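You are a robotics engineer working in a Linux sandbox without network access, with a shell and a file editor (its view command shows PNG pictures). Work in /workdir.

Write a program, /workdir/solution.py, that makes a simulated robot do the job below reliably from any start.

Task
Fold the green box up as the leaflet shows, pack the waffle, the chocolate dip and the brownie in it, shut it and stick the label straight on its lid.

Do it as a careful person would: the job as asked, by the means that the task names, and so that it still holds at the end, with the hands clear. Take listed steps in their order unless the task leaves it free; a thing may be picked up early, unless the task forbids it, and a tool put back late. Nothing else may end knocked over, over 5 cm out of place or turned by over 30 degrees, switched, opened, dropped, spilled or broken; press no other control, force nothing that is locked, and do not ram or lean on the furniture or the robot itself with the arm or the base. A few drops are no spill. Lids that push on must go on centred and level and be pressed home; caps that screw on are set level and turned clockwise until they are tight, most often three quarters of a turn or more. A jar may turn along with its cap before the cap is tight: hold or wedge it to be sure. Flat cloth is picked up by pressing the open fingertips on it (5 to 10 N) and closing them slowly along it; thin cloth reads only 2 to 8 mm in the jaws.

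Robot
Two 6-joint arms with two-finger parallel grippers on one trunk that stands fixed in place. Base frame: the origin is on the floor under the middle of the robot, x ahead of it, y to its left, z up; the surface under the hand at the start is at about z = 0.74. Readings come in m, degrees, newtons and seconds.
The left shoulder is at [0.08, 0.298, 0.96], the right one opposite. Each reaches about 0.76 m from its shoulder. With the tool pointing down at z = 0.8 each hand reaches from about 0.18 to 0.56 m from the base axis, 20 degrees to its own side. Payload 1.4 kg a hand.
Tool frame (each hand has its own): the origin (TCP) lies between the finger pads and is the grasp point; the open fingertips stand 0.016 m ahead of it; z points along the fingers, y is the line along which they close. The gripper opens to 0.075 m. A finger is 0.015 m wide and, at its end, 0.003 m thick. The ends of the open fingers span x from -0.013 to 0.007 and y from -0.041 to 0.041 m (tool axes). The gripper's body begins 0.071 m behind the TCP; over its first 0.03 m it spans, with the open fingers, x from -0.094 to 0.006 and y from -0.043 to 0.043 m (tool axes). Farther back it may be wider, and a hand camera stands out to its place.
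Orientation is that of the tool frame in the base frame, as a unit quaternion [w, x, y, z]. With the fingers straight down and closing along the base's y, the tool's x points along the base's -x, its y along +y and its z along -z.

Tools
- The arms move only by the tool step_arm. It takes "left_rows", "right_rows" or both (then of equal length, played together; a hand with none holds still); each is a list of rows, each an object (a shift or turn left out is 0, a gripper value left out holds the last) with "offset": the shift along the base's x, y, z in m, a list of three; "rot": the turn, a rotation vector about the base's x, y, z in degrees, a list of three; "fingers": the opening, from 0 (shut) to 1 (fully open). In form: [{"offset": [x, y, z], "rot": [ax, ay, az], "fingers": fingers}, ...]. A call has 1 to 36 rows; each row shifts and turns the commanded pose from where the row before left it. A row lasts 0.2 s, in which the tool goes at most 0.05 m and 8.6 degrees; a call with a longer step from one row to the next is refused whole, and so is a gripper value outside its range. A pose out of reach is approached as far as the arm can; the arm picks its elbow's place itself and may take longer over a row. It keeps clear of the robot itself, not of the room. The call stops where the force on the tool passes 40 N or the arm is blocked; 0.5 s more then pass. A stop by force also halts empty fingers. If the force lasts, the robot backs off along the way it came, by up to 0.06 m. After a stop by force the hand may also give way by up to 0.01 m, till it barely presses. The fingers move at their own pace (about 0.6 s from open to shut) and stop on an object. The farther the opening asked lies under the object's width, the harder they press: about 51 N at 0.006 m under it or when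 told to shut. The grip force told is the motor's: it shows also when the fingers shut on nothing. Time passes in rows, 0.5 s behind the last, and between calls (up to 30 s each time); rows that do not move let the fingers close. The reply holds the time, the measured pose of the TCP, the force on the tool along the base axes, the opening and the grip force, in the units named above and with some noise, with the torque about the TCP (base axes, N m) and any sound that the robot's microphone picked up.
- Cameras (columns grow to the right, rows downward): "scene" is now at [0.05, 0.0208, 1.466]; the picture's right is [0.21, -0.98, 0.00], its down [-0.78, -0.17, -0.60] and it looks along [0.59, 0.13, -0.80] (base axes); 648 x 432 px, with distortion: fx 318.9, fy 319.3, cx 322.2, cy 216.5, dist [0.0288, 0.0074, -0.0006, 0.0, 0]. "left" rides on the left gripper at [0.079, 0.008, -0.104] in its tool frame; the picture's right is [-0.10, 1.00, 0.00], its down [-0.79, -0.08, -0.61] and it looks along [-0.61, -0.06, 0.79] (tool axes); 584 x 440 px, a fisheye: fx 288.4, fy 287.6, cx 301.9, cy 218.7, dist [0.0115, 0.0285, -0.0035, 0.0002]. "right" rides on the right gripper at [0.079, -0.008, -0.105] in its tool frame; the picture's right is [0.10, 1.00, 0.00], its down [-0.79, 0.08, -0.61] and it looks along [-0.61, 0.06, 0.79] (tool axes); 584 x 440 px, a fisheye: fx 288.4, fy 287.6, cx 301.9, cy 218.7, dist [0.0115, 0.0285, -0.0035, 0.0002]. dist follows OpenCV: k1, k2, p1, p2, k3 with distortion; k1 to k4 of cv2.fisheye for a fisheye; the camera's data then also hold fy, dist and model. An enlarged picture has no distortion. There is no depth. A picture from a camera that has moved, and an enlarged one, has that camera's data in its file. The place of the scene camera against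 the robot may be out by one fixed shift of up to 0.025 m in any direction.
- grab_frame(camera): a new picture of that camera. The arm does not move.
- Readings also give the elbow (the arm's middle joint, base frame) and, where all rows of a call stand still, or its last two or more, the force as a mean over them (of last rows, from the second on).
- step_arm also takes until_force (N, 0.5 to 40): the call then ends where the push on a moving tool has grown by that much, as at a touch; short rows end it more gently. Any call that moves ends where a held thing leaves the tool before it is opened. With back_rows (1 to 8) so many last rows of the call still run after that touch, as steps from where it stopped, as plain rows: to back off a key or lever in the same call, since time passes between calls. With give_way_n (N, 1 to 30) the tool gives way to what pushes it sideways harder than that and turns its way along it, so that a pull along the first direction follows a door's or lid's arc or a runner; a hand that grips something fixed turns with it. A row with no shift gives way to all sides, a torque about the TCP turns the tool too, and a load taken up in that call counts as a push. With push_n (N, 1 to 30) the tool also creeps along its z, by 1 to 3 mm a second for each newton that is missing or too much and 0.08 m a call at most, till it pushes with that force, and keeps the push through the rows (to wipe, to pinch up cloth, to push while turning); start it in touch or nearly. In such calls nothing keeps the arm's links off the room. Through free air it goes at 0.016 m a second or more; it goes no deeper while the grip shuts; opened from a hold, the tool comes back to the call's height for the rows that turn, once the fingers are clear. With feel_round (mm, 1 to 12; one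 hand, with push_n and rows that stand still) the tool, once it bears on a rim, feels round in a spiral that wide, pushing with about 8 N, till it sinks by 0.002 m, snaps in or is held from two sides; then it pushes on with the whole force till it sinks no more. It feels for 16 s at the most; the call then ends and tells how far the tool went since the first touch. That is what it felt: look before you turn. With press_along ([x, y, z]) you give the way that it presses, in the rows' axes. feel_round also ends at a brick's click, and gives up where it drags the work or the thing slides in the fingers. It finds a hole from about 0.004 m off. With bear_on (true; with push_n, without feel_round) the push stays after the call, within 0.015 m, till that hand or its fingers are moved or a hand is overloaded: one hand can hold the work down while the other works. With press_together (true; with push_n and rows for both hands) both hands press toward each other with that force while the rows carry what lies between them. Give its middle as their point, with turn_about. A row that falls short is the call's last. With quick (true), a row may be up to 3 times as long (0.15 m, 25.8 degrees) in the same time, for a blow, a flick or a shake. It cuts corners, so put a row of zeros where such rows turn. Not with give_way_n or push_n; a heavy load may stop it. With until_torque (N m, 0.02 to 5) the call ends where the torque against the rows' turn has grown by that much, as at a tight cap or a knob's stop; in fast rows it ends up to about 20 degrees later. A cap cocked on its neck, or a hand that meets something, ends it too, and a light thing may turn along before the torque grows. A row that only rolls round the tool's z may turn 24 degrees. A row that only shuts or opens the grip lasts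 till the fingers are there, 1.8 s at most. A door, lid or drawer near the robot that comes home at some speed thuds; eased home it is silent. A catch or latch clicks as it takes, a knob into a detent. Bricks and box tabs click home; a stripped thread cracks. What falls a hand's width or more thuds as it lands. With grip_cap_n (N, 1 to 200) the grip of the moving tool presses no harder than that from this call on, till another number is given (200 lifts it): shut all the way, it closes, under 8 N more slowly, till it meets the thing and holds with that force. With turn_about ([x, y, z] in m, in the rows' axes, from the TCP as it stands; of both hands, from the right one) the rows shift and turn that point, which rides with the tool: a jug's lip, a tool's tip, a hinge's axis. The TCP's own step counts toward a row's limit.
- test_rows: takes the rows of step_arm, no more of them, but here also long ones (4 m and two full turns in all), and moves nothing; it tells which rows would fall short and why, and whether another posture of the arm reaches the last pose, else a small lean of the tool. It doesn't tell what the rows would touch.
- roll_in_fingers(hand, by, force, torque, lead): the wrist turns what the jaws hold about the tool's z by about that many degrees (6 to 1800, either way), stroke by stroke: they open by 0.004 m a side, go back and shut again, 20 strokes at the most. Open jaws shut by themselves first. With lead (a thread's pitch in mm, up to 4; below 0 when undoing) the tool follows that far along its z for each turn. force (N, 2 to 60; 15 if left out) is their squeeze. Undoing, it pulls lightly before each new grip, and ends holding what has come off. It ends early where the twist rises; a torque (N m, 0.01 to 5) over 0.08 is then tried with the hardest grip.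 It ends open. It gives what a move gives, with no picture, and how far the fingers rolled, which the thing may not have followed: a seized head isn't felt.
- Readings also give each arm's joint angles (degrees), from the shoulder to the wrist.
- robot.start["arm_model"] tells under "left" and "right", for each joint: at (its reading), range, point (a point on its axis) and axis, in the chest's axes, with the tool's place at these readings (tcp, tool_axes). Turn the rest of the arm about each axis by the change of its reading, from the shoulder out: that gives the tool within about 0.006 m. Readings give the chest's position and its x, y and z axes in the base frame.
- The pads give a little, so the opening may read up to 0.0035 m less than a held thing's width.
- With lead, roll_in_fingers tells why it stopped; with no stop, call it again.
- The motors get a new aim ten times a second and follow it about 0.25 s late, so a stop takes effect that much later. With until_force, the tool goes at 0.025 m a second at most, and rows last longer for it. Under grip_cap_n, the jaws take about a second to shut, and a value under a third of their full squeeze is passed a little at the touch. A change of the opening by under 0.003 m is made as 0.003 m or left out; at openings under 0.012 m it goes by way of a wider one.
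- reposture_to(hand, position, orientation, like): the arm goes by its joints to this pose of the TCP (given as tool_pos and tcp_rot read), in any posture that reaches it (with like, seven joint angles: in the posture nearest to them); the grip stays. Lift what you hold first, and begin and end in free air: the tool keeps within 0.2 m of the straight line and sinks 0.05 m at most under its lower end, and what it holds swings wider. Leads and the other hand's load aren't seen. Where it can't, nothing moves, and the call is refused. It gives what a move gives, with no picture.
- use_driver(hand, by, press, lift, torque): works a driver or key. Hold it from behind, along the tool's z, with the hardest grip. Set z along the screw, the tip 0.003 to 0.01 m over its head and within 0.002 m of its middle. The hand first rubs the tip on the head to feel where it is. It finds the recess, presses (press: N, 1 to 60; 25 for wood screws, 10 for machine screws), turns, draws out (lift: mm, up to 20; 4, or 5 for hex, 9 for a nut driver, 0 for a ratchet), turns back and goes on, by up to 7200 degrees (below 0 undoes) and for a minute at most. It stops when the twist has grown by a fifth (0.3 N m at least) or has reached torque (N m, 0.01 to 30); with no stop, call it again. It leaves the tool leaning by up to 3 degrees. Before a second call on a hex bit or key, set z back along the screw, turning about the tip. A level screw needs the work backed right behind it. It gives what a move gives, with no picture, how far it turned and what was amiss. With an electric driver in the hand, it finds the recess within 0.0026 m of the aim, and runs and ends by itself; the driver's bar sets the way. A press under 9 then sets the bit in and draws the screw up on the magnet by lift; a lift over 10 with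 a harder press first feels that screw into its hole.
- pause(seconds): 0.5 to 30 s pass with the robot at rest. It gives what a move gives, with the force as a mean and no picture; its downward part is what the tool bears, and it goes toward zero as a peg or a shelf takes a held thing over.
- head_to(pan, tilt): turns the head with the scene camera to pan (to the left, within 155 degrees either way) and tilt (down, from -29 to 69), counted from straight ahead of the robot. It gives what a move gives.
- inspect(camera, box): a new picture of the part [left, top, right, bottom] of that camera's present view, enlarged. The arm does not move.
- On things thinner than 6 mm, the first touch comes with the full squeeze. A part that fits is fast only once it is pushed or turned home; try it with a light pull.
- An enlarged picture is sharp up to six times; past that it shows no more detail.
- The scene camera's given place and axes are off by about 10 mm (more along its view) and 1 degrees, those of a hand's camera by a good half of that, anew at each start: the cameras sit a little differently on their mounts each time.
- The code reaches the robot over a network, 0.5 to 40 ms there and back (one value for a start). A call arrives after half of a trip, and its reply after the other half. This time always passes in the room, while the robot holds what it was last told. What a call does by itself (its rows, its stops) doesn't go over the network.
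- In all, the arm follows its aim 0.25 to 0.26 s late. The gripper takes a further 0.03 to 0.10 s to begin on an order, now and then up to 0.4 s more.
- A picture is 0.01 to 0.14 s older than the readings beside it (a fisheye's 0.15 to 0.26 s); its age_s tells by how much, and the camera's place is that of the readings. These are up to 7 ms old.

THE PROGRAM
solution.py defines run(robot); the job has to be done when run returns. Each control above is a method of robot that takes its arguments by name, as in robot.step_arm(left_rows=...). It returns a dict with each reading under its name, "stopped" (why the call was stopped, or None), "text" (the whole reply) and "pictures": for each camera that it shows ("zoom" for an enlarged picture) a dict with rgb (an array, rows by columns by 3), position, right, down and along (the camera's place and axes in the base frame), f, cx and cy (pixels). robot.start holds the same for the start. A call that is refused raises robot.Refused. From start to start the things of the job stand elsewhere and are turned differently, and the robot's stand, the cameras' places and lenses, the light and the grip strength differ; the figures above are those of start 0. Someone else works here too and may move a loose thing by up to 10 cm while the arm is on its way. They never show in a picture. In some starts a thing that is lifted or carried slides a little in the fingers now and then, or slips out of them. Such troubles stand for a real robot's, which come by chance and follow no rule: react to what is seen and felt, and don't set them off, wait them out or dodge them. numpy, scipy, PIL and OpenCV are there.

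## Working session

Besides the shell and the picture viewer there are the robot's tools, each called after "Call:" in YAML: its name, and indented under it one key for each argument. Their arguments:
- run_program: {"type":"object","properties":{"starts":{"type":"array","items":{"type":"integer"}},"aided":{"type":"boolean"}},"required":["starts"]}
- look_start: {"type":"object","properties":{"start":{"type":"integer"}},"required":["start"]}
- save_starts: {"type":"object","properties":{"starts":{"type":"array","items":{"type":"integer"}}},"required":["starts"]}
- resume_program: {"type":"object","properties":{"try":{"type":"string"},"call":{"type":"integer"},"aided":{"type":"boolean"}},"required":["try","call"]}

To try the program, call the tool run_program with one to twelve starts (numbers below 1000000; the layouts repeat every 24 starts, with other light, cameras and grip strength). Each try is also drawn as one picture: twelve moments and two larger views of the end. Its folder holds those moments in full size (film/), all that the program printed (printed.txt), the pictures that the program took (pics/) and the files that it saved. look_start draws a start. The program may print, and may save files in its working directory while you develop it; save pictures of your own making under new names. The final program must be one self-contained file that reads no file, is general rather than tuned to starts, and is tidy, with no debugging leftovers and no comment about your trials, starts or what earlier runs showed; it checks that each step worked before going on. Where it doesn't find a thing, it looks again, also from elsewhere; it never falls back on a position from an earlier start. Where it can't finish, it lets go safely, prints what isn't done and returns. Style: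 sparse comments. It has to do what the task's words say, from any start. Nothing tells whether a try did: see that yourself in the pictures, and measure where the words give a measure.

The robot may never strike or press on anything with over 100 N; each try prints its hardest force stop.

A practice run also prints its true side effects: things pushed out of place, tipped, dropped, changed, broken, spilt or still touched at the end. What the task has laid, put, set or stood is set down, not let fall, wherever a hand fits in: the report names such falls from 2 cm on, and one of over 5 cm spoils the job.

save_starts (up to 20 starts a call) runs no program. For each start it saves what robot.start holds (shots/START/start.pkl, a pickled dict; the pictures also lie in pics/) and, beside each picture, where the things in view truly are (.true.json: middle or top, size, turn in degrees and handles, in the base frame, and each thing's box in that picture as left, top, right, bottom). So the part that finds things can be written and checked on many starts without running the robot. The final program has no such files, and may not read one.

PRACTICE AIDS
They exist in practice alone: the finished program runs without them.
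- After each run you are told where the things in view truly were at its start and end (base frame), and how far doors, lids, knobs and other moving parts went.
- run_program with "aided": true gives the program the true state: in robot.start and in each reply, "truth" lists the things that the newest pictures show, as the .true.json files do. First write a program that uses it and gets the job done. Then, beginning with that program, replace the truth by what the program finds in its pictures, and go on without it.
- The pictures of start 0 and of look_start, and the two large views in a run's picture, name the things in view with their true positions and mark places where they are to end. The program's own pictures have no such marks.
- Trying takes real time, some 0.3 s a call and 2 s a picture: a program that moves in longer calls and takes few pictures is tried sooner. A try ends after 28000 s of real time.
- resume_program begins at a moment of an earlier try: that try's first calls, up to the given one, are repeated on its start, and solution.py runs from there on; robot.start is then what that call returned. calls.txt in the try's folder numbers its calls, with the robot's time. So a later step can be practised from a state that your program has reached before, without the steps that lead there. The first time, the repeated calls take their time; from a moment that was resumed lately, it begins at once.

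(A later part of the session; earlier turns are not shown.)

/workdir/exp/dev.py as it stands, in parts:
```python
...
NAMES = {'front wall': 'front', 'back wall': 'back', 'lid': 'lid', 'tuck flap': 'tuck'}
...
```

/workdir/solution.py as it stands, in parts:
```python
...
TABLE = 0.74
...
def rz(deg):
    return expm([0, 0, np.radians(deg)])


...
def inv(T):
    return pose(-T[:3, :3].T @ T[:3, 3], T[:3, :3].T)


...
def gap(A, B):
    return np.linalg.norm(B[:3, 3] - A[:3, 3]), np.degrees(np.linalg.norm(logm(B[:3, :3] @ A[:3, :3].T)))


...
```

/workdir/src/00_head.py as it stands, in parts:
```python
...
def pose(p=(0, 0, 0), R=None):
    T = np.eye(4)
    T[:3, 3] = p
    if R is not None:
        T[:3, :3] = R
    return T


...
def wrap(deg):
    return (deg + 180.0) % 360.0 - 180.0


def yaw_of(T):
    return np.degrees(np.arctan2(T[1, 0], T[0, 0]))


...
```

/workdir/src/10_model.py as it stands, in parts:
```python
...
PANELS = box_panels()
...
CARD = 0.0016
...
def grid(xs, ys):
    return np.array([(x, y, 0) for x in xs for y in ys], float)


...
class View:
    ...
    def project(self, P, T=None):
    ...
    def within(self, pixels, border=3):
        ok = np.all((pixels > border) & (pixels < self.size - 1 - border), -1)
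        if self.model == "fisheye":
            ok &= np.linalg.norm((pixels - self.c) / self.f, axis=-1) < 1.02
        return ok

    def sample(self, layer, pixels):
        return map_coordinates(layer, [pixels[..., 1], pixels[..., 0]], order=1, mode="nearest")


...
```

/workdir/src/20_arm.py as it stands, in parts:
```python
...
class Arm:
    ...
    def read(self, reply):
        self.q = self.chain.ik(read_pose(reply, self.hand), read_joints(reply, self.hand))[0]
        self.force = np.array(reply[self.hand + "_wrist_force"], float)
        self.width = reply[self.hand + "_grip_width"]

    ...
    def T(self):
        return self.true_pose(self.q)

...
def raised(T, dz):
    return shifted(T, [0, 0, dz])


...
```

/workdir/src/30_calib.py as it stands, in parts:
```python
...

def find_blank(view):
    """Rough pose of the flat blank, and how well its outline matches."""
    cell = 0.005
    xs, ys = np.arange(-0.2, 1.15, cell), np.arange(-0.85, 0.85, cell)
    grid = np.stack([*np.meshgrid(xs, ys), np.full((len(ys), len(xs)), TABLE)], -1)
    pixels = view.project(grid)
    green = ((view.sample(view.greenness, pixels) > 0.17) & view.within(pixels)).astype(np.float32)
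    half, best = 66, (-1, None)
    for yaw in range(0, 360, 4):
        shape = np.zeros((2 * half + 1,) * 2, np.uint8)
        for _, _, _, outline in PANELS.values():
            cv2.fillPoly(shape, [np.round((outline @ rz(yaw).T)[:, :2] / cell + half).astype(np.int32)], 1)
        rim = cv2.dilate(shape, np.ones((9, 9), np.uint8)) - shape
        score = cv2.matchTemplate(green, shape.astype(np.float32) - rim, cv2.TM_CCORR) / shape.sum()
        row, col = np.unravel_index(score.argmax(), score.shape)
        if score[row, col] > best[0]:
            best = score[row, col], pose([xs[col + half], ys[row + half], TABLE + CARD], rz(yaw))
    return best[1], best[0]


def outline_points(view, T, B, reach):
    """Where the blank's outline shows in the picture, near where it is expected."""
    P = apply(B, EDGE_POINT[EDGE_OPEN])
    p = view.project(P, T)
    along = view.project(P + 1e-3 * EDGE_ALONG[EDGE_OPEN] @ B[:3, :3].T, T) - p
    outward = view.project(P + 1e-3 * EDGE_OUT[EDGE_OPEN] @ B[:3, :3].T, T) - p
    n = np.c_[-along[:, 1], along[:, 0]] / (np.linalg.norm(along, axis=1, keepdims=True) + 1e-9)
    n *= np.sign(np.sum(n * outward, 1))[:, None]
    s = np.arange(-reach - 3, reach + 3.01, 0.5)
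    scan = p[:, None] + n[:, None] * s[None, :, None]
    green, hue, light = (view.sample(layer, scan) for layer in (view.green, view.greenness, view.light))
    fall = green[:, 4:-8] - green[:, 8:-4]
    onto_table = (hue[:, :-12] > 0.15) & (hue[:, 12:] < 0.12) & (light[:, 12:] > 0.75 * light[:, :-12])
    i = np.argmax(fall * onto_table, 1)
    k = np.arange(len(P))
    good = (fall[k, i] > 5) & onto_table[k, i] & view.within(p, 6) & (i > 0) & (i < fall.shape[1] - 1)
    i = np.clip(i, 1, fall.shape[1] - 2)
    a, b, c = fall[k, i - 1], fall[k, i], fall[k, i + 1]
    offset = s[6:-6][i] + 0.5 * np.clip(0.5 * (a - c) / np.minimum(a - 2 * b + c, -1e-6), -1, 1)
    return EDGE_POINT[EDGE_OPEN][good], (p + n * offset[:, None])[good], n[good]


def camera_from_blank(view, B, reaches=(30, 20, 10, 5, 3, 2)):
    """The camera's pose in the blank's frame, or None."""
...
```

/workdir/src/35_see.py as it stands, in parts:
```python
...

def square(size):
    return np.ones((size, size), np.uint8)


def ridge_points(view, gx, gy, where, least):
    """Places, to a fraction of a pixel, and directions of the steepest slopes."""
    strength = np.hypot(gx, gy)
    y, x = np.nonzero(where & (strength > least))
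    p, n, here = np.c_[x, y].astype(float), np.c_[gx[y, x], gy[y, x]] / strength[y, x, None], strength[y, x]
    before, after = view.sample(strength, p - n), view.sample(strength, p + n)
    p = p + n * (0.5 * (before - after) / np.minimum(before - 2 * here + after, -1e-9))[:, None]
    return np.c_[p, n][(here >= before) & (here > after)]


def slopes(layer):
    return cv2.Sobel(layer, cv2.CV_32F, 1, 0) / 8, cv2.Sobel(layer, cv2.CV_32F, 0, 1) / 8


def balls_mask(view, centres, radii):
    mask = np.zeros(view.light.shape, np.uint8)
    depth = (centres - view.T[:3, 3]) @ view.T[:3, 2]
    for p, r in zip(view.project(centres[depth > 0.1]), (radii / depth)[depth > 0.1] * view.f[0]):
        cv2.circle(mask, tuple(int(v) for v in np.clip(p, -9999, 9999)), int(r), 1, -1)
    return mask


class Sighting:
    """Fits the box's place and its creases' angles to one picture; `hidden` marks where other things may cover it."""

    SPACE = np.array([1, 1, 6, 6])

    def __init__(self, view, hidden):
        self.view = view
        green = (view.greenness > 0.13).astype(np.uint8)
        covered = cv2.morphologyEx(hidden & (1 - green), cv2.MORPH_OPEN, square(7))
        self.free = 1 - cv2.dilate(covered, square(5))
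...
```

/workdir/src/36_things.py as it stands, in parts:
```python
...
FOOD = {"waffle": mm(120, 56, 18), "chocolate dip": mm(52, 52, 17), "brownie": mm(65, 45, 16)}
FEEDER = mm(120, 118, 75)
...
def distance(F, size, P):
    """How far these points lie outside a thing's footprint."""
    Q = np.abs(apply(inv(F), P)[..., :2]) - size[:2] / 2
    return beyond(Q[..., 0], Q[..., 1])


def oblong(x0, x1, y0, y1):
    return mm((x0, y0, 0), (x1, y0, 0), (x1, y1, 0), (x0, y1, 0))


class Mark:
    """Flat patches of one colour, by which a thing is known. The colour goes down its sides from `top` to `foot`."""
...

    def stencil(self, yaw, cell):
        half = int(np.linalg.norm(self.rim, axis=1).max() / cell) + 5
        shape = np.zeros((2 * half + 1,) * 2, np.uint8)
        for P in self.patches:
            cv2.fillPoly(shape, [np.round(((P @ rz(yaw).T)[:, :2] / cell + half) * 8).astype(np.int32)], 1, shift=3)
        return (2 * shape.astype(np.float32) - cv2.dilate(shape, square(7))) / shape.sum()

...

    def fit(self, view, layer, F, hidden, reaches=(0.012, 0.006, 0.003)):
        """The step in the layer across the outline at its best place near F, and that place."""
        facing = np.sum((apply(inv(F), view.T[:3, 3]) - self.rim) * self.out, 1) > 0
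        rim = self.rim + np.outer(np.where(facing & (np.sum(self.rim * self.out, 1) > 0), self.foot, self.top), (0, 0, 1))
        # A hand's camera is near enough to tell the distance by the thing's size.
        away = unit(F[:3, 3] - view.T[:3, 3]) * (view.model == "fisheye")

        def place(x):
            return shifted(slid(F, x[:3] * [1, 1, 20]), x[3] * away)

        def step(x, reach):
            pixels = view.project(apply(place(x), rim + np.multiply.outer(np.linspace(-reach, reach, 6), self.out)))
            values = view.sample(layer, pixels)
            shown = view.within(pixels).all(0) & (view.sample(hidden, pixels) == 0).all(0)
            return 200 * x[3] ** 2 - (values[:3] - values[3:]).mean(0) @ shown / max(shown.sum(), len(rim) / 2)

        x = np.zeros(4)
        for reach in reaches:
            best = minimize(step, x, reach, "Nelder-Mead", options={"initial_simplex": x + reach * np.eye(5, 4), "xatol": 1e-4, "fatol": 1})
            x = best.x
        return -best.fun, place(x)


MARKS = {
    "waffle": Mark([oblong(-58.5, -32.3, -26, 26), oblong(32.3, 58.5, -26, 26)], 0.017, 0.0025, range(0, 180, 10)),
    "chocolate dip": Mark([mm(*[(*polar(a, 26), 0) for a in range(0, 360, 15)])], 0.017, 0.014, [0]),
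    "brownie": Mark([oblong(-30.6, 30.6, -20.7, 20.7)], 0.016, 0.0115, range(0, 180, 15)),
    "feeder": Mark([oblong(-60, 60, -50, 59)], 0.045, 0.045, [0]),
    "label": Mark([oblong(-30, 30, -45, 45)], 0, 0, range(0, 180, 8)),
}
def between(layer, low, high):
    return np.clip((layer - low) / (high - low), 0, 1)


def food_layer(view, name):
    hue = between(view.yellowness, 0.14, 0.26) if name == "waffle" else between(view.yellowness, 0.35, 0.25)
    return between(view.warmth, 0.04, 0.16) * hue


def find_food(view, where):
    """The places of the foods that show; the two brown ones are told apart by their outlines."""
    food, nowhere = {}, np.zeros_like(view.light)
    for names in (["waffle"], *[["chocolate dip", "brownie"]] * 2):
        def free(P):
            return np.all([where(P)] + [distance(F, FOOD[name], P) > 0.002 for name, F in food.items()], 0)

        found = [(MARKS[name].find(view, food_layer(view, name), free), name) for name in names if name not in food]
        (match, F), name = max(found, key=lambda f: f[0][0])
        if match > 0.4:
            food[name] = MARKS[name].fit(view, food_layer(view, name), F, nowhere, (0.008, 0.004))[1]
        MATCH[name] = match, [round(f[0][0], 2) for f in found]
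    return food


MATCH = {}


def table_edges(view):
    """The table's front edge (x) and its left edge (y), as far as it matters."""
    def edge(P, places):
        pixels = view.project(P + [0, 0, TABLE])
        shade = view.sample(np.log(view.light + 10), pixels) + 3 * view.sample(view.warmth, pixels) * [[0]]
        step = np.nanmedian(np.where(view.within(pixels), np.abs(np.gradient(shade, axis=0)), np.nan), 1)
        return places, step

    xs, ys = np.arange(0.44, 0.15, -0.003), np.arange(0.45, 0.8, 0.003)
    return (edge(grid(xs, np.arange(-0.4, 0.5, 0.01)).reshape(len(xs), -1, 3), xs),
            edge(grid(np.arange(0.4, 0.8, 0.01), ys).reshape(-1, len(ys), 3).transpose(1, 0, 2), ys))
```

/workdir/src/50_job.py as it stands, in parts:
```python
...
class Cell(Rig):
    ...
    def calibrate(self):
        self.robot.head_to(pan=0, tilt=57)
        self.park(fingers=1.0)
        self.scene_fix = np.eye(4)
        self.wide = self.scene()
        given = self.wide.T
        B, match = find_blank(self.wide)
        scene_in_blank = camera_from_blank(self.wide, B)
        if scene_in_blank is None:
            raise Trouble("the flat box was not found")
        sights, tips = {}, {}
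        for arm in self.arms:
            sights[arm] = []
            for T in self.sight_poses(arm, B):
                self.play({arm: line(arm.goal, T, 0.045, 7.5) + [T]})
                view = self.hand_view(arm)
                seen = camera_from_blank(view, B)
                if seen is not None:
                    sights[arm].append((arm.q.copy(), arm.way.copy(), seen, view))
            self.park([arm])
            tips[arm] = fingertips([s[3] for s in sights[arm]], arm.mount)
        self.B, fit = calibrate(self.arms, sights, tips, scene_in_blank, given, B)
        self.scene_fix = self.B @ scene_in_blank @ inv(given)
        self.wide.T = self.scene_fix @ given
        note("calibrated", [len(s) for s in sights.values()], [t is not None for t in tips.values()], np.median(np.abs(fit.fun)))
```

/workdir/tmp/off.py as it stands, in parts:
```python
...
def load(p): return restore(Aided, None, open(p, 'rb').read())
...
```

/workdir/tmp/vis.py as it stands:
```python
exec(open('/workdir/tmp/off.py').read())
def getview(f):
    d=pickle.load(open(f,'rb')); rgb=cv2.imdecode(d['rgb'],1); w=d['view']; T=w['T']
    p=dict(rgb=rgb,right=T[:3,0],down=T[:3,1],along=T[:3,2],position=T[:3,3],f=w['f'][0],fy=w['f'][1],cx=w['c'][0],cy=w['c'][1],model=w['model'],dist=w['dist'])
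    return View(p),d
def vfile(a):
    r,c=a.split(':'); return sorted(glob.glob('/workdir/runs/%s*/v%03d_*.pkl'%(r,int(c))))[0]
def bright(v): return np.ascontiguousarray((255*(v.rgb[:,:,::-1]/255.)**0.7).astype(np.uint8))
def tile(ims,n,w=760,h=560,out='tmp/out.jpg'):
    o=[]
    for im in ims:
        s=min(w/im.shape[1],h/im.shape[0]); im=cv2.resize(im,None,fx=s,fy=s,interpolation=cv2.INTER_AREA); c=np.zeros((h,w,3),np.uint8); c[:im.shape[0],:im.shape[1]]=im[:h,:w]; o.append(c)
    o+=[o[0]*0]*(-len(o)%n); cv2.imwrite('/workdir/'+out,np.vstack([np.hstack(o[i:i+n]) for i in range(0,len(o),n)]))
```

```bash
cd /workdir && python3 - <<'E'
p='src/30_calib.py'; s=open(p).read()
a=s.index("def find_blank"); b=s.index("def outline_points")
s=s[:a]+'''def square(size):
    return np.ones((size, size), np.uint8)


def find_shape(view, layer, z, outlines, turns, where=None, against=None, cell=0.003):
    """How well these outlines match the layer at their best place on the plane z, and that place on the table.

    The layer should be 1 within them and 0 round them, or within the outlines `against`."""
    def drawn(polygons, yaw):
        shape = np.zeros((2 * half + 1,) * 2, np.uint8)
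        for P in polygons:
            cv2.fillPoly(shape, [np.round(((P @ rz(yaw).T)[:, :2] / cell + half) * 8).astype(np.int32)], 1, shift=3)
        return shape.astype(np.float32)

    half = int(np.linalg.norm(np.concatenate(outlines), axis=1).max() / cell) + 5
    xs, ys = np.meshgrid(np.arange(0.05, 1.05, cell), np.arange(-0.7, 0.8, cell))
    P = np.stack([xs, ys, 0 * xs + z], -1)
    pixels = view.project(P)
    seen = (view.sample(layer, pixels) * view.within(pixels)).astype(np.float32)
    allowed, found = np.uint8(where(P) if where else xs > 0), []
    for yaw in turns:
        shape = drawn(outlines, yaw)
        stencil = shape - (drawn(against, yaw) if against else cv2.dilate(shape, square(7)) - shape)
        _, most, _, (col, row) = cv2.minMaxLoc(cv2.filter2D(seen, -1, stencil / shape.sum(), borderType=cv2.BORDER_CONSTANT), allowed)
        found.append((most, pose([xs[row, col], ys[row, col], TABLE], rz(yaw))))
    return max(found, key=lambda f: f[0])


def find_blank(view):
    """Rough pose of the flat blank."""
    outlines = [panel[3] for panel in PANELS.values()]
    return raised(find_shape(view, np.float32(view.greenness > 0.15), TABLE, outlines, range(0, 360, 4), cell=0.005)[1], CARD)


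'''+s[b:]
open(p,'w').write(s)
p='src/35_see.py'; s=open(p).read()
s=s.replace('''def square(size):
    return np.ones((size, size), np.uint8)


''','')
open(p,'w').write(s)
p='src/50_job.py'; s=open(p).read()
s=s.replace("B, match = find_blank(self.wide)","B = find_blank(self.wide)")
open(p,'w').write(s)
p='src/36_things.py'; s=open(p).read()
a=s.index("    def stencil("); b=s.index("    def fit(self")
s=s[:a]+s[b:]
s=s.replace("def fit(self, view, layer, F, hidden, reaches=(0.012, 0.006, 0.003)):","def fit(self, view, layer, F, hidden=None, reaches=(0.008, 0.004, 0.002)):")
s=s.replace("shown = view.within(pixels).all(0) & (view.sample(hidden, pixels) == 0).all(0)","shown = view.within(pixels).all(0) & (hidden is None or (view.sample(hidden, pixels) == 0).all(0))")
s=s.replace('''    "feeder": Mark([oblong(-60, 60, -50, 59)], 0.045, 0.045, [0]),
''','')
a=s.index("def find_food")
s=s[:a]+'''def find_food(view, where):
    """The places of the foods that show; the two brown ones are told apart by their outlines."""
    def free(P):
        return np.all([where(P)] + [distance(F, FOOD[name], P) > 0.015 for name, F in food.items()], 0)

    def find(name):
        mark = MARKS[name]
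        return (*find_shape(view, food_layer(view, name), TABLE + mark.top, mark.patches, mark.turns, free), name)

    food = {}
    for names in (["waffle"], *[["chocolate dip", "brownie"]] * 2):
        match, F, name = max((find(name) for name in names if name not in food), key=lambda f: f[0])
        if match > 0.42:
            food[name] = MARKS[name].fit(view, food_layer(view, name), F)[1]
    return food


def paper_layer(view, P):
    """Brightness, with print wiped out that is as fine as the label's near the point P."""
    fine = 0.005 * view.f[0] / np.linalg.norm(P - view.T[:3, 3])
    return np.log(cv2.morphologyEx(view.light, cv2.MORPH_CLOSE, square(2 * int(fine / 2) + 3)) + 10)


def find_label(view, where):
    """The label's place on its feeder, whose dark top goes round its far half; None if it isn't there."""
    dark = between(paper_layer(view, [0.45, 0, TABLE]) - np.log(view.grey + 10), -0.15, -0.45)
    top = [oblong(-55, -32, 0, 90), oblong(32, 55, 0, 90), oblong(-32, 32, 48, 90)]
    match, F = find_shape(view, dark, TABLE + FEEDER[2], top, range(0, 360, 6), where, [oblong(-29, 29, -44, 44)] * 1)
    F = raised(F, FEEDER[2])
    step, F = MARKS["label"].fit(view, paper_layer(view, F[:3, 3]), F)
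    return match, step, F


def table_edge(view, axis, places, across):
    """Where a straight edge first shows on the table's plane, going along this axis."""
    P = grid(places, across).reshape(len(places), len(across), 3)[..., [axis, 1 - axis, 2]]
    pixels = view.project(P + [0, 0, TABLE])
    steps = [np.abs(np.gradient(view.sample(layer, pixels), axis=0)) for layer in (np.log(view.light + 10), 3 * view.yellowness)]
    step = np.median(sum(steps) * view.within(pixels), 1)
    return places[np.argmax(step > 0.45 * step.max())] if step.max() > 0.025 else places[-1]
'''
open(p,'w').write(s)
E
cat > tmp/w7.py <<'E'
exec(open('/workdir/tmp/vis.py').read())
import time,warnings; warnings.simplefilter('ignore')
for f in sorted(glob.glob('runs/0[78]*/v*_001.pkl')):
    if f[5:8]<'079': continue
    v,d=getview(f); k=int(f.split('start')[1].split('/')[0])%24
    t0=time.time(); m,s,F=find_label(v,lambda P:(P[...,1]<0.1)&(P[...,1]>-0.55)&(P[...,0]>0.22)&(P[...,0]<0.8)); t=d['truth']['label']; Ft=d['toff']@pose(t['centre'],rz(t['yaw']))
    B=find_blank(v)
    print(f[5:-13],'edges %.3f %.3f'%(table_edge(v,0,np.arange(0.45,0.15,-0.003),np.arange(-0.4,0.5,0.01)),table_edge(v,1,np.arange(0.45,0.8,0.003),np.arange(0.4,0.75,0.01))),
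      'label %.2f %.2f'%(m,s),(F[:2,3]-Ft[:2,3])*1000,'%.1f'%wrap(yaw_of(F)-yaw_of(Ft)),np.round(Ft[:2,3]*1000),'blank %.3f %.0f'%gap(B,d['B']),camera_from_blank(v,B) is not None,'%.1fs'%(time.time()-t0))
E
python3 tmp/w7.py
```

```text
079_start0 edges 0.249 0.744 label 0.98 0.45 [-3.1  3.3] -0.6 [ 400. -281.] blank 0.003 1 True 0.9s
079_start13 edges 0.351 0.642 label 0.97 0.38 [0.3 2.3] -1.4 [ 437. -294.] blank 0.004 1 True 0.9s
079_start16 edges 0.258 0.642 label 0.95 0.31 [-2.4  2.2] -1.1 [ 324. -262.] blank 0.000 1 True 0.9s
079_start19 edges 0.300 0.585 label 0.95 0.30 [-3.9  2.6] -1.9 [ 520. -448.] blank 0.002 1 True 0.9s
079_start2 edges 0.303 0.591 label 0.95 0.44 [-4.5  4.8] 0.1 [ 391. -422.] blank 0.004 1 True 0.9s
079_start3 edges 0.207 0.642 label 0.95 0.32 [-1.   2.4] -1.7 [ 322. -375.] blank 0.002 1 True 0.9s
079_start6 edges 0.198 0.690 label 0.97 0.35 [1.5 1. ] -1.2 [ 300. -200.] blank 0.002 1 True 0.9s
079_start9 edges 0.300 0.600 label 0.94 0.28 [-4.4  3. ] -1.2 [ 550. -436.] blank 0.004 2 True 0.9s
080_start25 edges 0.207 0.681 label 0.95 0.35 [-1.1  2.4] 0.9 [ 463. -309.] blank 0.001 0 True 0.9s
080_start28 edges 0.312 0.591 label 0.95 0.36 [-2.2  3.6] -0.2 [ 499. -459.] blank 0.003 1 True 0.9s
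080_start29 edges 0.297 0.693 label 0.86 0.25 [-3.8  3.3] 0.1 [ 516. -251.] blank 0.002 1 True 0.9s
080_start30 edges 0.198 0.690 label 0.96 0.31 [1.1 0.3] -0.1 [ 301. -201.] blank 0.002 1 True 0.9s
080_start31 edges 0.297 0.735 label 0.94 0.36 [-5.1  1.3] -0.3 [ 529. -225.] blank 0.004 2 True 0.9s
080_start37 edges 0.351 0.642 label 0.96 0.29 [0. 2.] -1.3 [ 440. -294.] blank 0.002 1 True 0.9s
080_start38 edges 0.258 0.627 label 0.96 0.31 [1. 1.] -1.5 [ 408. -378.] blank 0.002 2 True 0.9s
080_start47 edges 0.300 0.690 label 0.96 0.38 [2.3 1.8] 0.0 [ 376. -313.] blank 0.002 2 True 0.9s
081_start27 edges 0.207 0.645 label 0.96 0.42 [-1.1  3.2] -1.6 [ 322. -375.] blank 0.002 0 True 0.9s
081_start32 edges 0.252 0.591 label 0.94 0.17 [0.8 1.5] 0.3 [ 361. -457.] blank 0.002 0 True 0.9s
081_start35 edges 0.246 0.645 label 0.95 0.17 [1.5 2.8] 0.2 [ 427. -420.] blank 0.001 0 True 0.9s
081_start40 edges 0.258 0.642 label 0.94 0.26 [-2.3  1.9] -2.0 [ 320. -265.] blank 0.000 1 True 0.8s
081_start45 edges 0.339 0.648 label 0.93 0.30 [-3.5  2.4] -2.0 [ 626. -359.] blank 0.002 1 True 0.9s
081_start49 edges 0.198 0.684 label 0.95 0.45 [-0.7  2.7] 0.4 [ 462. -305.] blank 0.004 1 True 0.9s
081_start53 edges 0.294 0.690 label 0.95 0.44 [-2.7  3.5] 0.1 [ 514. -253.] blank 0.005 1 True 0.9s
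081_start54 edges 0.198 0.693 label 0.98 0.49 [1.5 0.8] -0.6 [ 301. -199.] blank 0.002 0 True 0.9s
081_start55 edges 0.297 0.738 label 0.96 0.48 [-5.   2.2] -1.1 [ 532. -222.] blank 0.004 2 True 0.8s
081_start62 edges 0.258 0.627 label 0.96 0.30 [0.5 0.6] -1.4 [ 407. -378.] blank 0.002 1 True 0.9s
```

```bash
cd /workdir && cat > tmp/w8.py <<'E'
exec(open('/workdir/tmp/vis.py').read())
R=[]
for r in sorted(glob.glob('runs/0[78]*')):
    if r[5:8]<'079': continue
    fs=sorted(glob.glob(r+'/v*.pkl')); v,d=getview(fs[0])
    z=next((f for f in fs if pickle.load(open(f,'rb'))['tag']=='look '),None); zv,zd=getview(z)
    if max(zd['angles'].values())>1: continue
    seen=camera_from_blank(zv,zd['B'])
    if seen is None: print(r,'none'); continue
    C=zd['B']@seen@inv(zv.T); out=[]
    for fix in (np.eye(4),C):
        T0=v.T.copy(); v.T=fix@T0
        t=d['truth']['label']; Ft=d['toff']@pose(t['centre'],rz(t['yaw'])); F=MARKS['label'].fit(v,paper_layer(v,Ft[:3,3]),Ft)[1]; out+=list((F[:2,3]-Ft[:2,3])*1000)
        t=d['truth']['brownie']; Ft=d['toff']@pose([*t['centre'][:2],TABLE],rz(t['yaw'])); F=MARKS['brownie'].fit(v,food_layer(v,'brownie'),Ft)[1]; out+=list((F[:2,3]-Ft[:2,3])*1000); v.T=T0
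    R.append(np.r_[((C@zv.T)[:3,3]-zv.T[:3,3])*1000,out])
R=np.array(R); print(len(R),R.mean(0),R.std(0),sep='\n')
E
python3 tmp/w8.py
```

```text
Traceback (most recent call last):
  File "/workdir/tmp/w8.py", line 6, in <module>
    z=next((f for f in fs if pickle.load(open(f,'rb'))['tag']=='look '),None); zv,zd=getview(z)
                                                                                     ~~~~~~~^^^
  File "<string>", line 3, in getview
TypeError: expected str, bytes or os.PathLike object, not NoneType
```

```bash
cd /workdir && sed -i "s/=='look '),None); zv,zd=getview(z)/=='look '),None)\n    if z is None: continue\n    zv,zd=getview(z)/" tmp/w8.py && python3 tmp/w8.py
```

```text
22
[ 1.   1.9 -0.2 -1.2  2.3 -1.9 -3.3 -0.8  3.5 -1.2 -2.9]
[2.6 6.1 3.5 2.2 1.1 1.8 1.3 2.3 1.4 2.1 1.5]
```

```bash
cd /workdir && cat src/20_arm.py
```

```text
# ---------------------------------------------------------------- arms

class Trouble(Exception):
    pass


class Stopped(Trouble):
    pass


FRICTION = np.radians([0.15, 1.1, 0.85, 0.6, 0.65, 0.55])
PLAY = np.radians([-0.12, -0.06, 0.02, -0.05, -0.14, -0.2])
SAG = np.radians([0.0, 0.04, 0.05, 0.5, 0.1, 0.04])
SOFTNESS = 1 / np.array([80.0, 80.0, 80.0, 10.5, 10.5, 10.5])
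OPEN = 0.075
TIP = np.array([0.0, 0.0, 0.016])
PALM = np.array([0.0, 0.0, -0.071])
HAND = np.array([(x, y * s, z) for s in (-1, 1) for x, y, z in (
    (0, 40, 16), (7, 58, -60), (-94, 43, -71), (-94, 43, -101), (94, 22, -92), (94, 22, -120))]) / 1000
# Balls that stand for the hand: place in the tool frame, then the radius kept from the trunk and from the other arm.
BALLS = np.array([(0, 0, 0, -58, 17), (3, 38, 12, -54, 5), (3, -38, 12, -54, 5), (-45, 0, -86, 1, 15),
                  (-85, 35, -86, -31, 16), (-85, -35, -86, -31, 16), (0, 35, -86, -33, 8), (0, -35, -86, -33, 8),
                  (79, 0, -104, -39, 14), (-44, 0, -140, -35, 31), (40, 0, -120, -53, 10),
                  (0, 0, 0, -25, 34), (0, 0, 0, -19, 46), (0, 0, 0, -5, 51)]) / 1000


# Balls that enclose the hand: place in the tool frame and radius.
HULL = np.array([(x, y, -90, 23) for x in (-74, -44, -14) for y in (-24, 24)]
                + [(-44, 0, -128, 36), (-44, 0, -165, 36), (79, 0, -106, 23), (40, 0, -120, 14)]
                + [(x, y * s, z, r) for s in (-1, 1) for x, y, z, r in ((0, 30, 6, 12), (-8, 30, -22, 15), (-14, 30, -50, 18), (-46, 30, -56, 16))]) / 1000


def beyond(a, b):
    return np.hypot(np.maximum(a, 0), np.maximum(b, 0)) + np.minimum(np.maximum(a, b), 0)


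class Arm:
    """One arm: what it was told, where its motors are, and where the tool then truly is."""

    def __init__(self, start, hand):
        self.hand = hand
        self.side = -1 if hand == "left" else 1
        self.chain = Chain(start, hand)
        self.told = read_pose(start, hand)
        self.q = read_joints(start, hand)
        self.aim = self.q.copy()
        self.way = np.zeros(6)
        self.trim = np.zeros(6)
        self.load = np.zeros(3)
        self.contact = TIP
        self.cargo = np.zeros((0, 3))
        self.strain = np.zeros(6)
        self.offsets = np.zeros(6)
        self.base = np.eye(4)
        self.mount = inv(self.told) @ View(start["pictures"][hand]).T
        self.goal = self.true_pose(self.q)
        self.read(start)

    def read(self, reply):
        self.q = self.chain.ik(read_pose(reply, self.hand), read_joints(reply, self.hand))[0]
        self.force = np.array(reply[self.hand + "_wrist_force"], float)
        self.width = reply[self.hand + "_grip_width"]

    def gravity(self, q):
        T, P, A = self.chain.frames(q)
        links = [((P[1] + P[2]) / 2, 1.5), ((P[2] + P[3]) / 2, 1.0), ((P[3] + P[4]) / 2, 0.45),
                 ((P[4] + P[5]) / 2, 0.4), (apply(T, [-0.04, 0, -0.09]), 0.75)]
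        places = np.array([p for p, _ in links])
        weights = 9.81 * np.array([m for _, m in links])
        torque = np.zeros(6)
        for i in range(1, 6):
            lever = weights[i - 1:] @ (places[i - 1:] - P[i])
            torque[i] = A[i, 1] * lever[0] - A[i, 0] * lever[1]
        return torque

    def flex(self, q, way):
        return SAG * (self.gravity(q) - self.strain) + PLAY * way

    def true_pose(self, q):
        return self.base @ self.chain.fk(q + self.offsets + self.flex(q, self.way))

    @property
    def T(self):
        return self.true_pose(self.q)

    @property
    def lag(self):
        return apply(self.goal, TIP) - apply(self.T, TIP)

    def solve(self, T, q):
        """Motor angles that put the tool at T, and by how much they miss it."""
        goal = inv(self.base) @ T
        for _ in range(2):
            shift = self.offsets + SAG * self.gravity(q)
            q, miss = self.chain.ik(goal, q + shift, (-0.06, -0.06))
            q = q - shift
        over = np.maximum(self.chain.low + 0.02 - q, q - self.chain.high + 0.02).max()
        return np.clip(q, self.chain.low, self.chain.high), max(miss, 0.15 * over)

    def command(self):
        q = self.aim + (FRICTION - PLAY) * self.way + self.trim + (SOFTNESS + SAG) * self.strain
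        return self.chain.fk(np.clip(q, self.chain.low, self.chain.high))

    def step_to(self, T, load, ease=2.0):
        """The command that brings the tool to T and has it push there with the force `load`."""
        q, miss = self.solve(T, self.aim)
        if miss > 0.001:
            q = self.nearest(T, self.aim, 0.35)
            d, a = gap(self.true_pose(q), T)
            if d > 0.012 or a > 20:
                raise Trouble("a place is out of the %s arm's reach" % self.hand)
        strain = self.chain.jacobian(q)[1].T @ np.r_[load, np.cross(T[:3, :3] @ self.contact, load)]
        change = q - self.aim + 0.5 * SOFTNESS * (strain - self.strain)
        self.way = np.clip(self.way + np.clip(change / np.radians(0.1), -ease, ease), -1, 1)
        self.trim *= np.exp(-np.abs(q - self.aim) / np.radians(8))
        self.aim, self.goal, self.load, self.strain = q, T, load, strain
        return self.command()

    def correct(self):
        """Shift the command so that joints stuck short of their aim get there."""
        error = self.aim - PLAY * self.way + SAG * self.strain - self.q
        off = np.abs(error) > np.radians([0.08, 0.08, 0.08, 0.2, 0.2, 0.4])
        turning = off & (error * self.way < 0.5 * np.abs(error))
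        self.trim = np.clip(self.trim + np.where(off, error, 0) * np.where(turning, 0.0, 1.0), -0.03, 0.03)
        self.trim = np.where(turning, 0.5 * self.trim - 0.15 * FRICTION * np.sign(error), self.trim)
        self.way = np.where(off, np.sign(error), self.way)
        return self.command()

    def eased(self, T, axis, elbow=50):
        """T, leaned about this axis through the fingertips as far as it takes to keep the elbow bent."""
        tip, start = apply(T, TIP), np.r_[self.aim[0], 0.9, 1.3, 0.7, self.aim[4:]]
        for lean in range(0, 40, 2):
            leaned = hinge(tip, axis, np.radians(lean)) @ T
            q, miss = self.solve(leaned, start)
            if miss < 0.001 and q[2] > np.radians(elbow):
                break
        return leaned

    def nearest(self, T, q, shy=1.0):
        """Motor angles well inside their ranges that bring the tool to T's place, turned as nearly like it as can be."""
        margin = shy * np.radians([[3, 3, 22, 4, 4, 3], [3, 3, 4, 4, 4, 3]])
        shift = self.offsets + SAG * self.gravity(q)
        return self.chain.ik(inv(self.base) @ T, q + shift, margin, 0.03)[0] - shift

    def route(self, stops):
        """Joint angles along straight lines through free air, bent where the joints can't follow them."""
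        path, A = [self.aim], self.goal
        for B in stops:
            last, turns = self.nearest(B, self.posture(B)), path[-1:]
            for T in line(A, B, 0.04, 7.0):
                turns.append(self.nearest(T, turns[-1]))
            if np.abs(turns[-1] - last).max() > 0.2 or np.abs(np.diff(turns, axis=0)).max() > 0.35:
                turns = np.linspace(path[-1], last, int(np.abs(last - path[-1]).max() / 0.1) + 2)
            path += list(turns[1:])
            A = self.true_pose(path[-1])
        return path[1:]

    def posture(self, T):
        """A first guess at the joints for T."""
        x, y, _ = T[:3, 3] - 0.15 * T[:3, 2] - self.chain.points[0]
        turn = np.arctan2(y, x)
        out, across = rz(np.degrees(turn))[:, :2].T @ T[:3, 2]
        q = np.r_[self.side * turn, 0.7, 1.5, 0.9 - np.arctan2(out, -T[2, 2]), np.arccos(self.side * across), 0]
        R = self.chain.fk(q)[:3, :3].T @ T[:3, :3]
        q[5] = self.side * np.arctan2(R[1, 0], R[0, 0])
        return self.chain.ik(T, np.clip(q, self.chain.low, self.chain.high))[0]

    def balls(self, q):
        T, P, _ = self.chain.frames(q)
        return np.r_[apply(T, BALLS[:-3, :3]), P[3:5], [(3 * P[3] + P[2]) / 4]]

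    def hull(self, q):
        """Centres and radii of balls that enclose the hand and the forearm."""
        T, P, A = self.chain.frames(q)
        arm = [P[4] - self.side * d * A[4] for d in (0, 0.025, 0.05)] + [P[3] + k * (P[2] - P[3]) for k in (0, 0.2, 0.4)]
        return np.r_[apply(T, HULL[:, :3]), arm, apply(T, self.cargo)], np.r_[HULL[:, 3], [0.036] * 3, [0.046] * 3, [0.012] * len(self.cargo)]

    def room(self, q, obstacles):
        centres, radii = self.hull(q)
        return obstacles.query(centres)[0] - radii

    def comfort(self, T, q=None):
        """Joints for T, and the least room (degrees or mm) to the joints' ends, the trunk and the table."""
        q, miss = self.solve(T, self.posture(T) if q is None else q)
        if miss > 0.001:
            return q, -10 - 1000 * miss
        x, y, z = self.balls(q).T
        trunk = np.minimum(beyond(x - 0.224, z - 0.911), beyond(np.hypot(x - 0.065, np.abs(y) - 0.3) - 0.118, z - 1.064))
        joints = np.degrees(np.minimum(q - self.chain.low, self.chain.high - q)) - [0, 0, 25, 0, 12, 0]
        return q, min(joints.min(), 1000 * (trunk - BALLS[:, 3]).min() - 10, 1000 * (z[-3:].min() - TABLE) - 45,
                      1000 * (apply(T, HAND[np.abs(HAND[:, 2]) > 0.05])[:, 2].min() - TABLE) - 3)

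    def restart(self, reply):
        """After a stop the robot aims at where the arm is."""
        self.told, self.aim = read_pose(reply, self.hand), self.q.copy()
        self.way, self.trim, self.strain, self.load = np.zeros(6), np.zeros(6), np.zeros(6), np.zeros(3)
        self.goal = self.T

    def reaches(self, poses, q=None):
        q = self.aim if q is None else q
        for T in poses:
            q, miss = self.solve(T, q)
            if miss > 0.001:
                return None
        return q


def line(A, B, step=0.03, turn=6.0):
    d, a = gap(A, B)
    n = int(max(1, np.ceil(d / step), np.ceil(a / turn)))
    return [blend(A, B, (i + 1) / n) for i in range(n)]


def through(A, poses, step=0.03, turn=6.0):
    path = []
    for B in poses:
        path += line(A, B, step, turn)
        A = B
    return path


def ramp(points, steps):
    """These tuples of numbers joined up, with no change larger than `steps`; the first is left out."""
    return [p for a, b in zip(points, points[1:]) for p in np.linspace(a, b, int(np.abs(np.subtract(b, a) / steps).max()) + 2)[1:]]


def shifted(T, d):
    return pose(T[:3, 3] + d, T[:3, :3])


def raised(T, dz):
    return shifted(T, [0, 0, dz])


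def lifted(T, clear):
    """T, raised till all of the hand is this high over the table."""
    return raised(T, max(0.0, TABLE + clear - apply(T, HAND)[:, 2].min()))


SHORTFALL = re.compile(r"(left|right) hand out of reach.*?\(row (\d+):.*?short by ([\d.]+) m and ([\d.]+) deg")


def as_row(A, B, fingers):
    row = {"offset": (B[:3, 3] - A[:3, 3]).tolist(), "rot": np.degrees(logm(B[:3, :3] @ A[:3, :3].T)).tolist()}
    return row if fingers is None else {**row, "fingers": float(fingers)}


class Rig:
    """The robot: plays paths of true tool poses on either or both arms."""

    def __init__(self, robot):
        self.robot = robot
        self.left, self.right = self.arms = [Arm(robot.start, hand) for hand in HANDS]
        self.reply = robot.start
        self.clicks = 0

    def other(self, arm):
        return self.right if arm is self.left else self.left

    def apart(self, joints):
        """The room between the two arms, with these joints for either."""
        left, right = (arm.balls(joints.get(arm, arm.aim)) for arm in self.arms)
        return (np.linalg.norm(left[:, None] - right, axis=-1) - BALLS[:, 4, None] - BALLS[:, 4]).min()

    def take(self, reply):
        self.reply = reply
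        self.clicks += sum(row.count("click") for row in reply["text"].splitlines() if row.startswith("heard"))
        for arm in self.arms:
            arm.read(reply)

    def send(self, commands, skips=8, **options):
        """commands: {arm: [(commanded pose, fingers), ...]}, all equally long. Rows that fall short are skipped."""
        tracks = {arm: [(arm.told, None)] for arm in commands}
        for stage in zip(*commands.values()):
            gaps = [gap(track[-1][0], T) for track, (T, _) in zip(tracks.values(), stage)]
            n = int(max(max(1, np.ceil(d / 0.049), np.ceil(a / 8.4)) for d, a in gaps))
            for track, (T, fingers) in zip(tracks.values(), stage):
                track += [(blend(track[-1][0], T, (i + 1) / n), fingers) for i in range(n)]
        total = len(track) - 1
        count = min(total, 36)
        self.take(self.robot.step_arm(**{arm.hand + "_rows": [as_row(A, *b) for (A, _), b in zip(track, track[1:count + 1])]
                                         for arm, track in tracks.items()}, **options))
        if "left the tool" in (self.reply["stopped"] or "") and skips:
            row = min(int(re.search(r"row (\d+)", self.reply["stopped"] + " row 1")[1]), total)
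            rest = {arm: tracks[arm][row:] if arm in tracks else [(arm.told, None)] * (total + 1 - row) for arm in self.arms}
            for arm in self.arms:
                arm.told = read_pose(self.reply, arm.hand)
            return self.send(rest, skips - 1, **options)
        if self.reply["stopped"]:
            why, holding = self.reply["stopped"], {arm: (arm.goal, 0.8 * arm.load) for arm in self.arms if arm not in commands}
            for arm in self.arms:
                arm.restart(self.reply)
            for arm, (T, load) in holding.items():
                if load.any():
                    self.play({arm: [T] * 3}, loads={arm: load})
            raise Stopped(why)
        short = {hand: (int(row), 1000 * float(d) + float(a)) for hand, row, d, a in SHORTFALL.findall(self.reply["text"])}
        count = min([count] + [row for row, _ in short.values()])
        for arm, track in tracks.items():
            before, arm.told = track[count - 1][0], track[count][0]
            if arm.hand in short:
                arm.told = blend(arm.told, before, min(1.0, short[arm.hand][1] / (gap(before, arm.told) @ np.array([1000, 1]) + 0.01)))
        if short and not skips:
            for arm in commands:
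                arm.restart(self.reply)
                arm.told = tracks[arm][count - 1][0]
            raise Stopped("the arms can't follow a path")
        if count < total:
            self.send({arm: track[count + 1:] for arm, track in tracks.items()}, skips - bool(short), **options)

    def play(self, paths, fingers=None, loads={}, ease=2.0, **options):
        """paths: {arm: [true poses]}, one pose a row; the shorter one waits at its end. Loads change evenly."""
        n = max(len(p) for p in paths.values())
        commands, before = {}, [dict(vars(arm)) for arm in self.arms]
        for arm in {*paths, *loads}:
            path = list(paths.get(arm, [arm.goal]))
            path += path[-1:] * (n - len(path))
            f = fingers.get(arm) if isinstance(fingers, dict) else fingers if arm in paths else None
            forces = np.linspace(arm.load, np.asarray(loads.get(arm, arm.load), float), n + 1)[1:]
            try:
                steps = [arm.step_to(T, load, ease) for T, load in zip(path, forces)]
            except Trouble:
                for each, state in zip(self.arms, before):
                    vars(each).update(state)
                raise
            commands[arm] = list(zip(steps, f if np.ndim(f) else [f] * n))
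        self.send(commands, **options)

    def bear(self, loads, rows=4):
        self.play({arm: [arm.goal] * rows for arm in loads}, loads=loads)

    def settle(self, arms, tolerance=0.001, tries=4):
        for _ in range(tries):
            late = [arm for arm in arms if gap(arm.T, arm.goal)[0] > tolerance]
            if not late:
                break
            self.send({arm: [(arm.correct(), None)] * 2 for arm in late})

    def insist(self, arm, tolerance, newtons, tries=6):
        """Pushes harder, up to this force, till the fingertips are at their goal; False if they don't get there."""
        for _ in range(tries):
            if np.linalg.norm(arm.lag) < tolerance:
                break
            J = arm.chain.jacobian(arm.q)[1][:3]
            load = arm.load + 0.6 * np.linalg.solve(J * SOFTNESS @ J.T, arm.lag)
            self.bear({arm: load * min(1.0, newtons / np.linalg.norm(load))}, 2)
        return np.linalg.norm(arm.lag) < tolerance

    def go(self, goals, fingers=None, step=0.035, turn=6.5, tolerance=None, **options):
        """goals: {arm: pose or list of poses}, joined by straight lines."""
        paths = {arm: through(arm.goal, g if isinstance(g, list) else [g], step, turn) for arm, g in goals.items()}
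        self.play(paths, fingers, **options)
        if tolerance:
            self.settle(list(goals), tolerance)

    def grip(self, arm, fingers, **options):
        for _ in range(3):
            before = arm.width
            self.send({arm: [(arm.told, fingers)] * 3}, **options)
            if abs(arm.width - before) < 0.002 or abs(arm.width - fingers * OPEN) < 0.004:
                break
```

```bash
cd /workdir && cat > tmp/w9.py <<'E'
exec(open('/workdir/tmp/vis.py').read())
R={}
for f in sorted(glob.glob('runs/08*/v*.pkl')):
    d=pickle.load(open(f,'rb')); A=d['angles']; t=d['tag']
    if not t.startswith('look'): continue
    fresh={n for k,n in NAMES.items() if k in d['truth']}
    for c in 'LR':
        if 'outer'+c in t and {'top'+c,'inner'+c}<=fresh: R.setdefault('side',[]).append([A['outer'+c],A['top'+c],A['inner'+c]])
    if 'back' in t: R.setdefault('back',[]).append([A['back'],A['lid'] if 'lid' in fresh else -99,A['bearL'],A['bearR'],A['front']])
    if 'wing' in t or 'lid' in t: R.setdefault('lid',[]).append([A[n] if n in fresh else -99 for n in('back','lid','tuck','wingL','wingR')])
for k,v in R.items(): print(k,' '.join('/'.join('%.0f'%x if x!=-99 else '?' for x in r) for r in v))
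E
python3 tmp/w9.py
```

```text
back 92/0/98/96/84 89/-2/96/95/90 -0/0/93/97/86 -0/?/93/97/86 90/-1/98/97/80 76/-0/98/97/85 31/?/94/97/85 88/-2/98/97/89 92/-0/102/94/85 90/-2/101/95/86 74/-0/98/96/85 83/-0/98/96/86 81/-0/97/96/88 74/-0/98/95/88 84/-0/98/95/89 83/-0/98/95/90 80/-0/98/95/92 -0/0/93/97/86 -0/?/93/97/86 65/-0/93/97/80 82/-0/91/97/80 92/-1/98/95/86 88/-1/98/95/86 84/-0/99/96/86 84/-0/99/96/87 83/-0/99/96/88 84/0/99/96/89 83/0/98/96/90 81/0/98/96/91 37/?/95/96/88 92/-1/99/96/88 89/-1/99/96/88 65/-0/96/94/85 76/-0/97/94/88 92/-0/98/96/85 88/-0/98/96/85 76/-0/97/97/85 84/-0/96/97/86 82/-0/96/97/88 90/-2/100/96/88 83/-0/99/95/85 88/-0/98/95/85
lid 89/0/?/-1/? 89/-1/?/-1/? 89/-1/?/?/86 90/-0/?/?/86 ?/?/?/?/? ?/?/?/?/? 89/-1/?/-0/? 90/-0/?/-0/? 91/-1/?/?/89 90/-0/?/?/89 ?/?/?/?/? ?/?/?/?/? 89/-0/?/0/? 89/-0/?/0/? 90/-1/?/?/87 90/-0/?/?/87 ?/?/?/?/? ?/?/?/?/? 89/-0/?/-1/? 90/-0/?/-1/? 89/1/?/?/87 90/-0/?/?/87 90/8/98/?/87 90/11/98/?/87 ?/11/?/?/87 ?/?/96/?/? 90/-1/?/-1/? 90/0/?/-1/? 89/2/?/?/84 90/-0/?/?/84 ?/?/?/?/? ?/?/?/?/? 90/-1/?/-1/? 90/0/?/-1/? 90/-0/?/?/87 90/-0/?/?/87 ?/?/?/89/? ?/?/?/89/? 90/-1/?/-1/? 90/-0/?/-1/? 89/0/?/?/85 90/-0/?/?/85 ?/?/?/88/? 90/-0/?/0/? 90/-1/?/0/? 90/-1/?/?/88 90/-0/?/?/88 ?/?/?/?/? ?/?/?/?/?
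```

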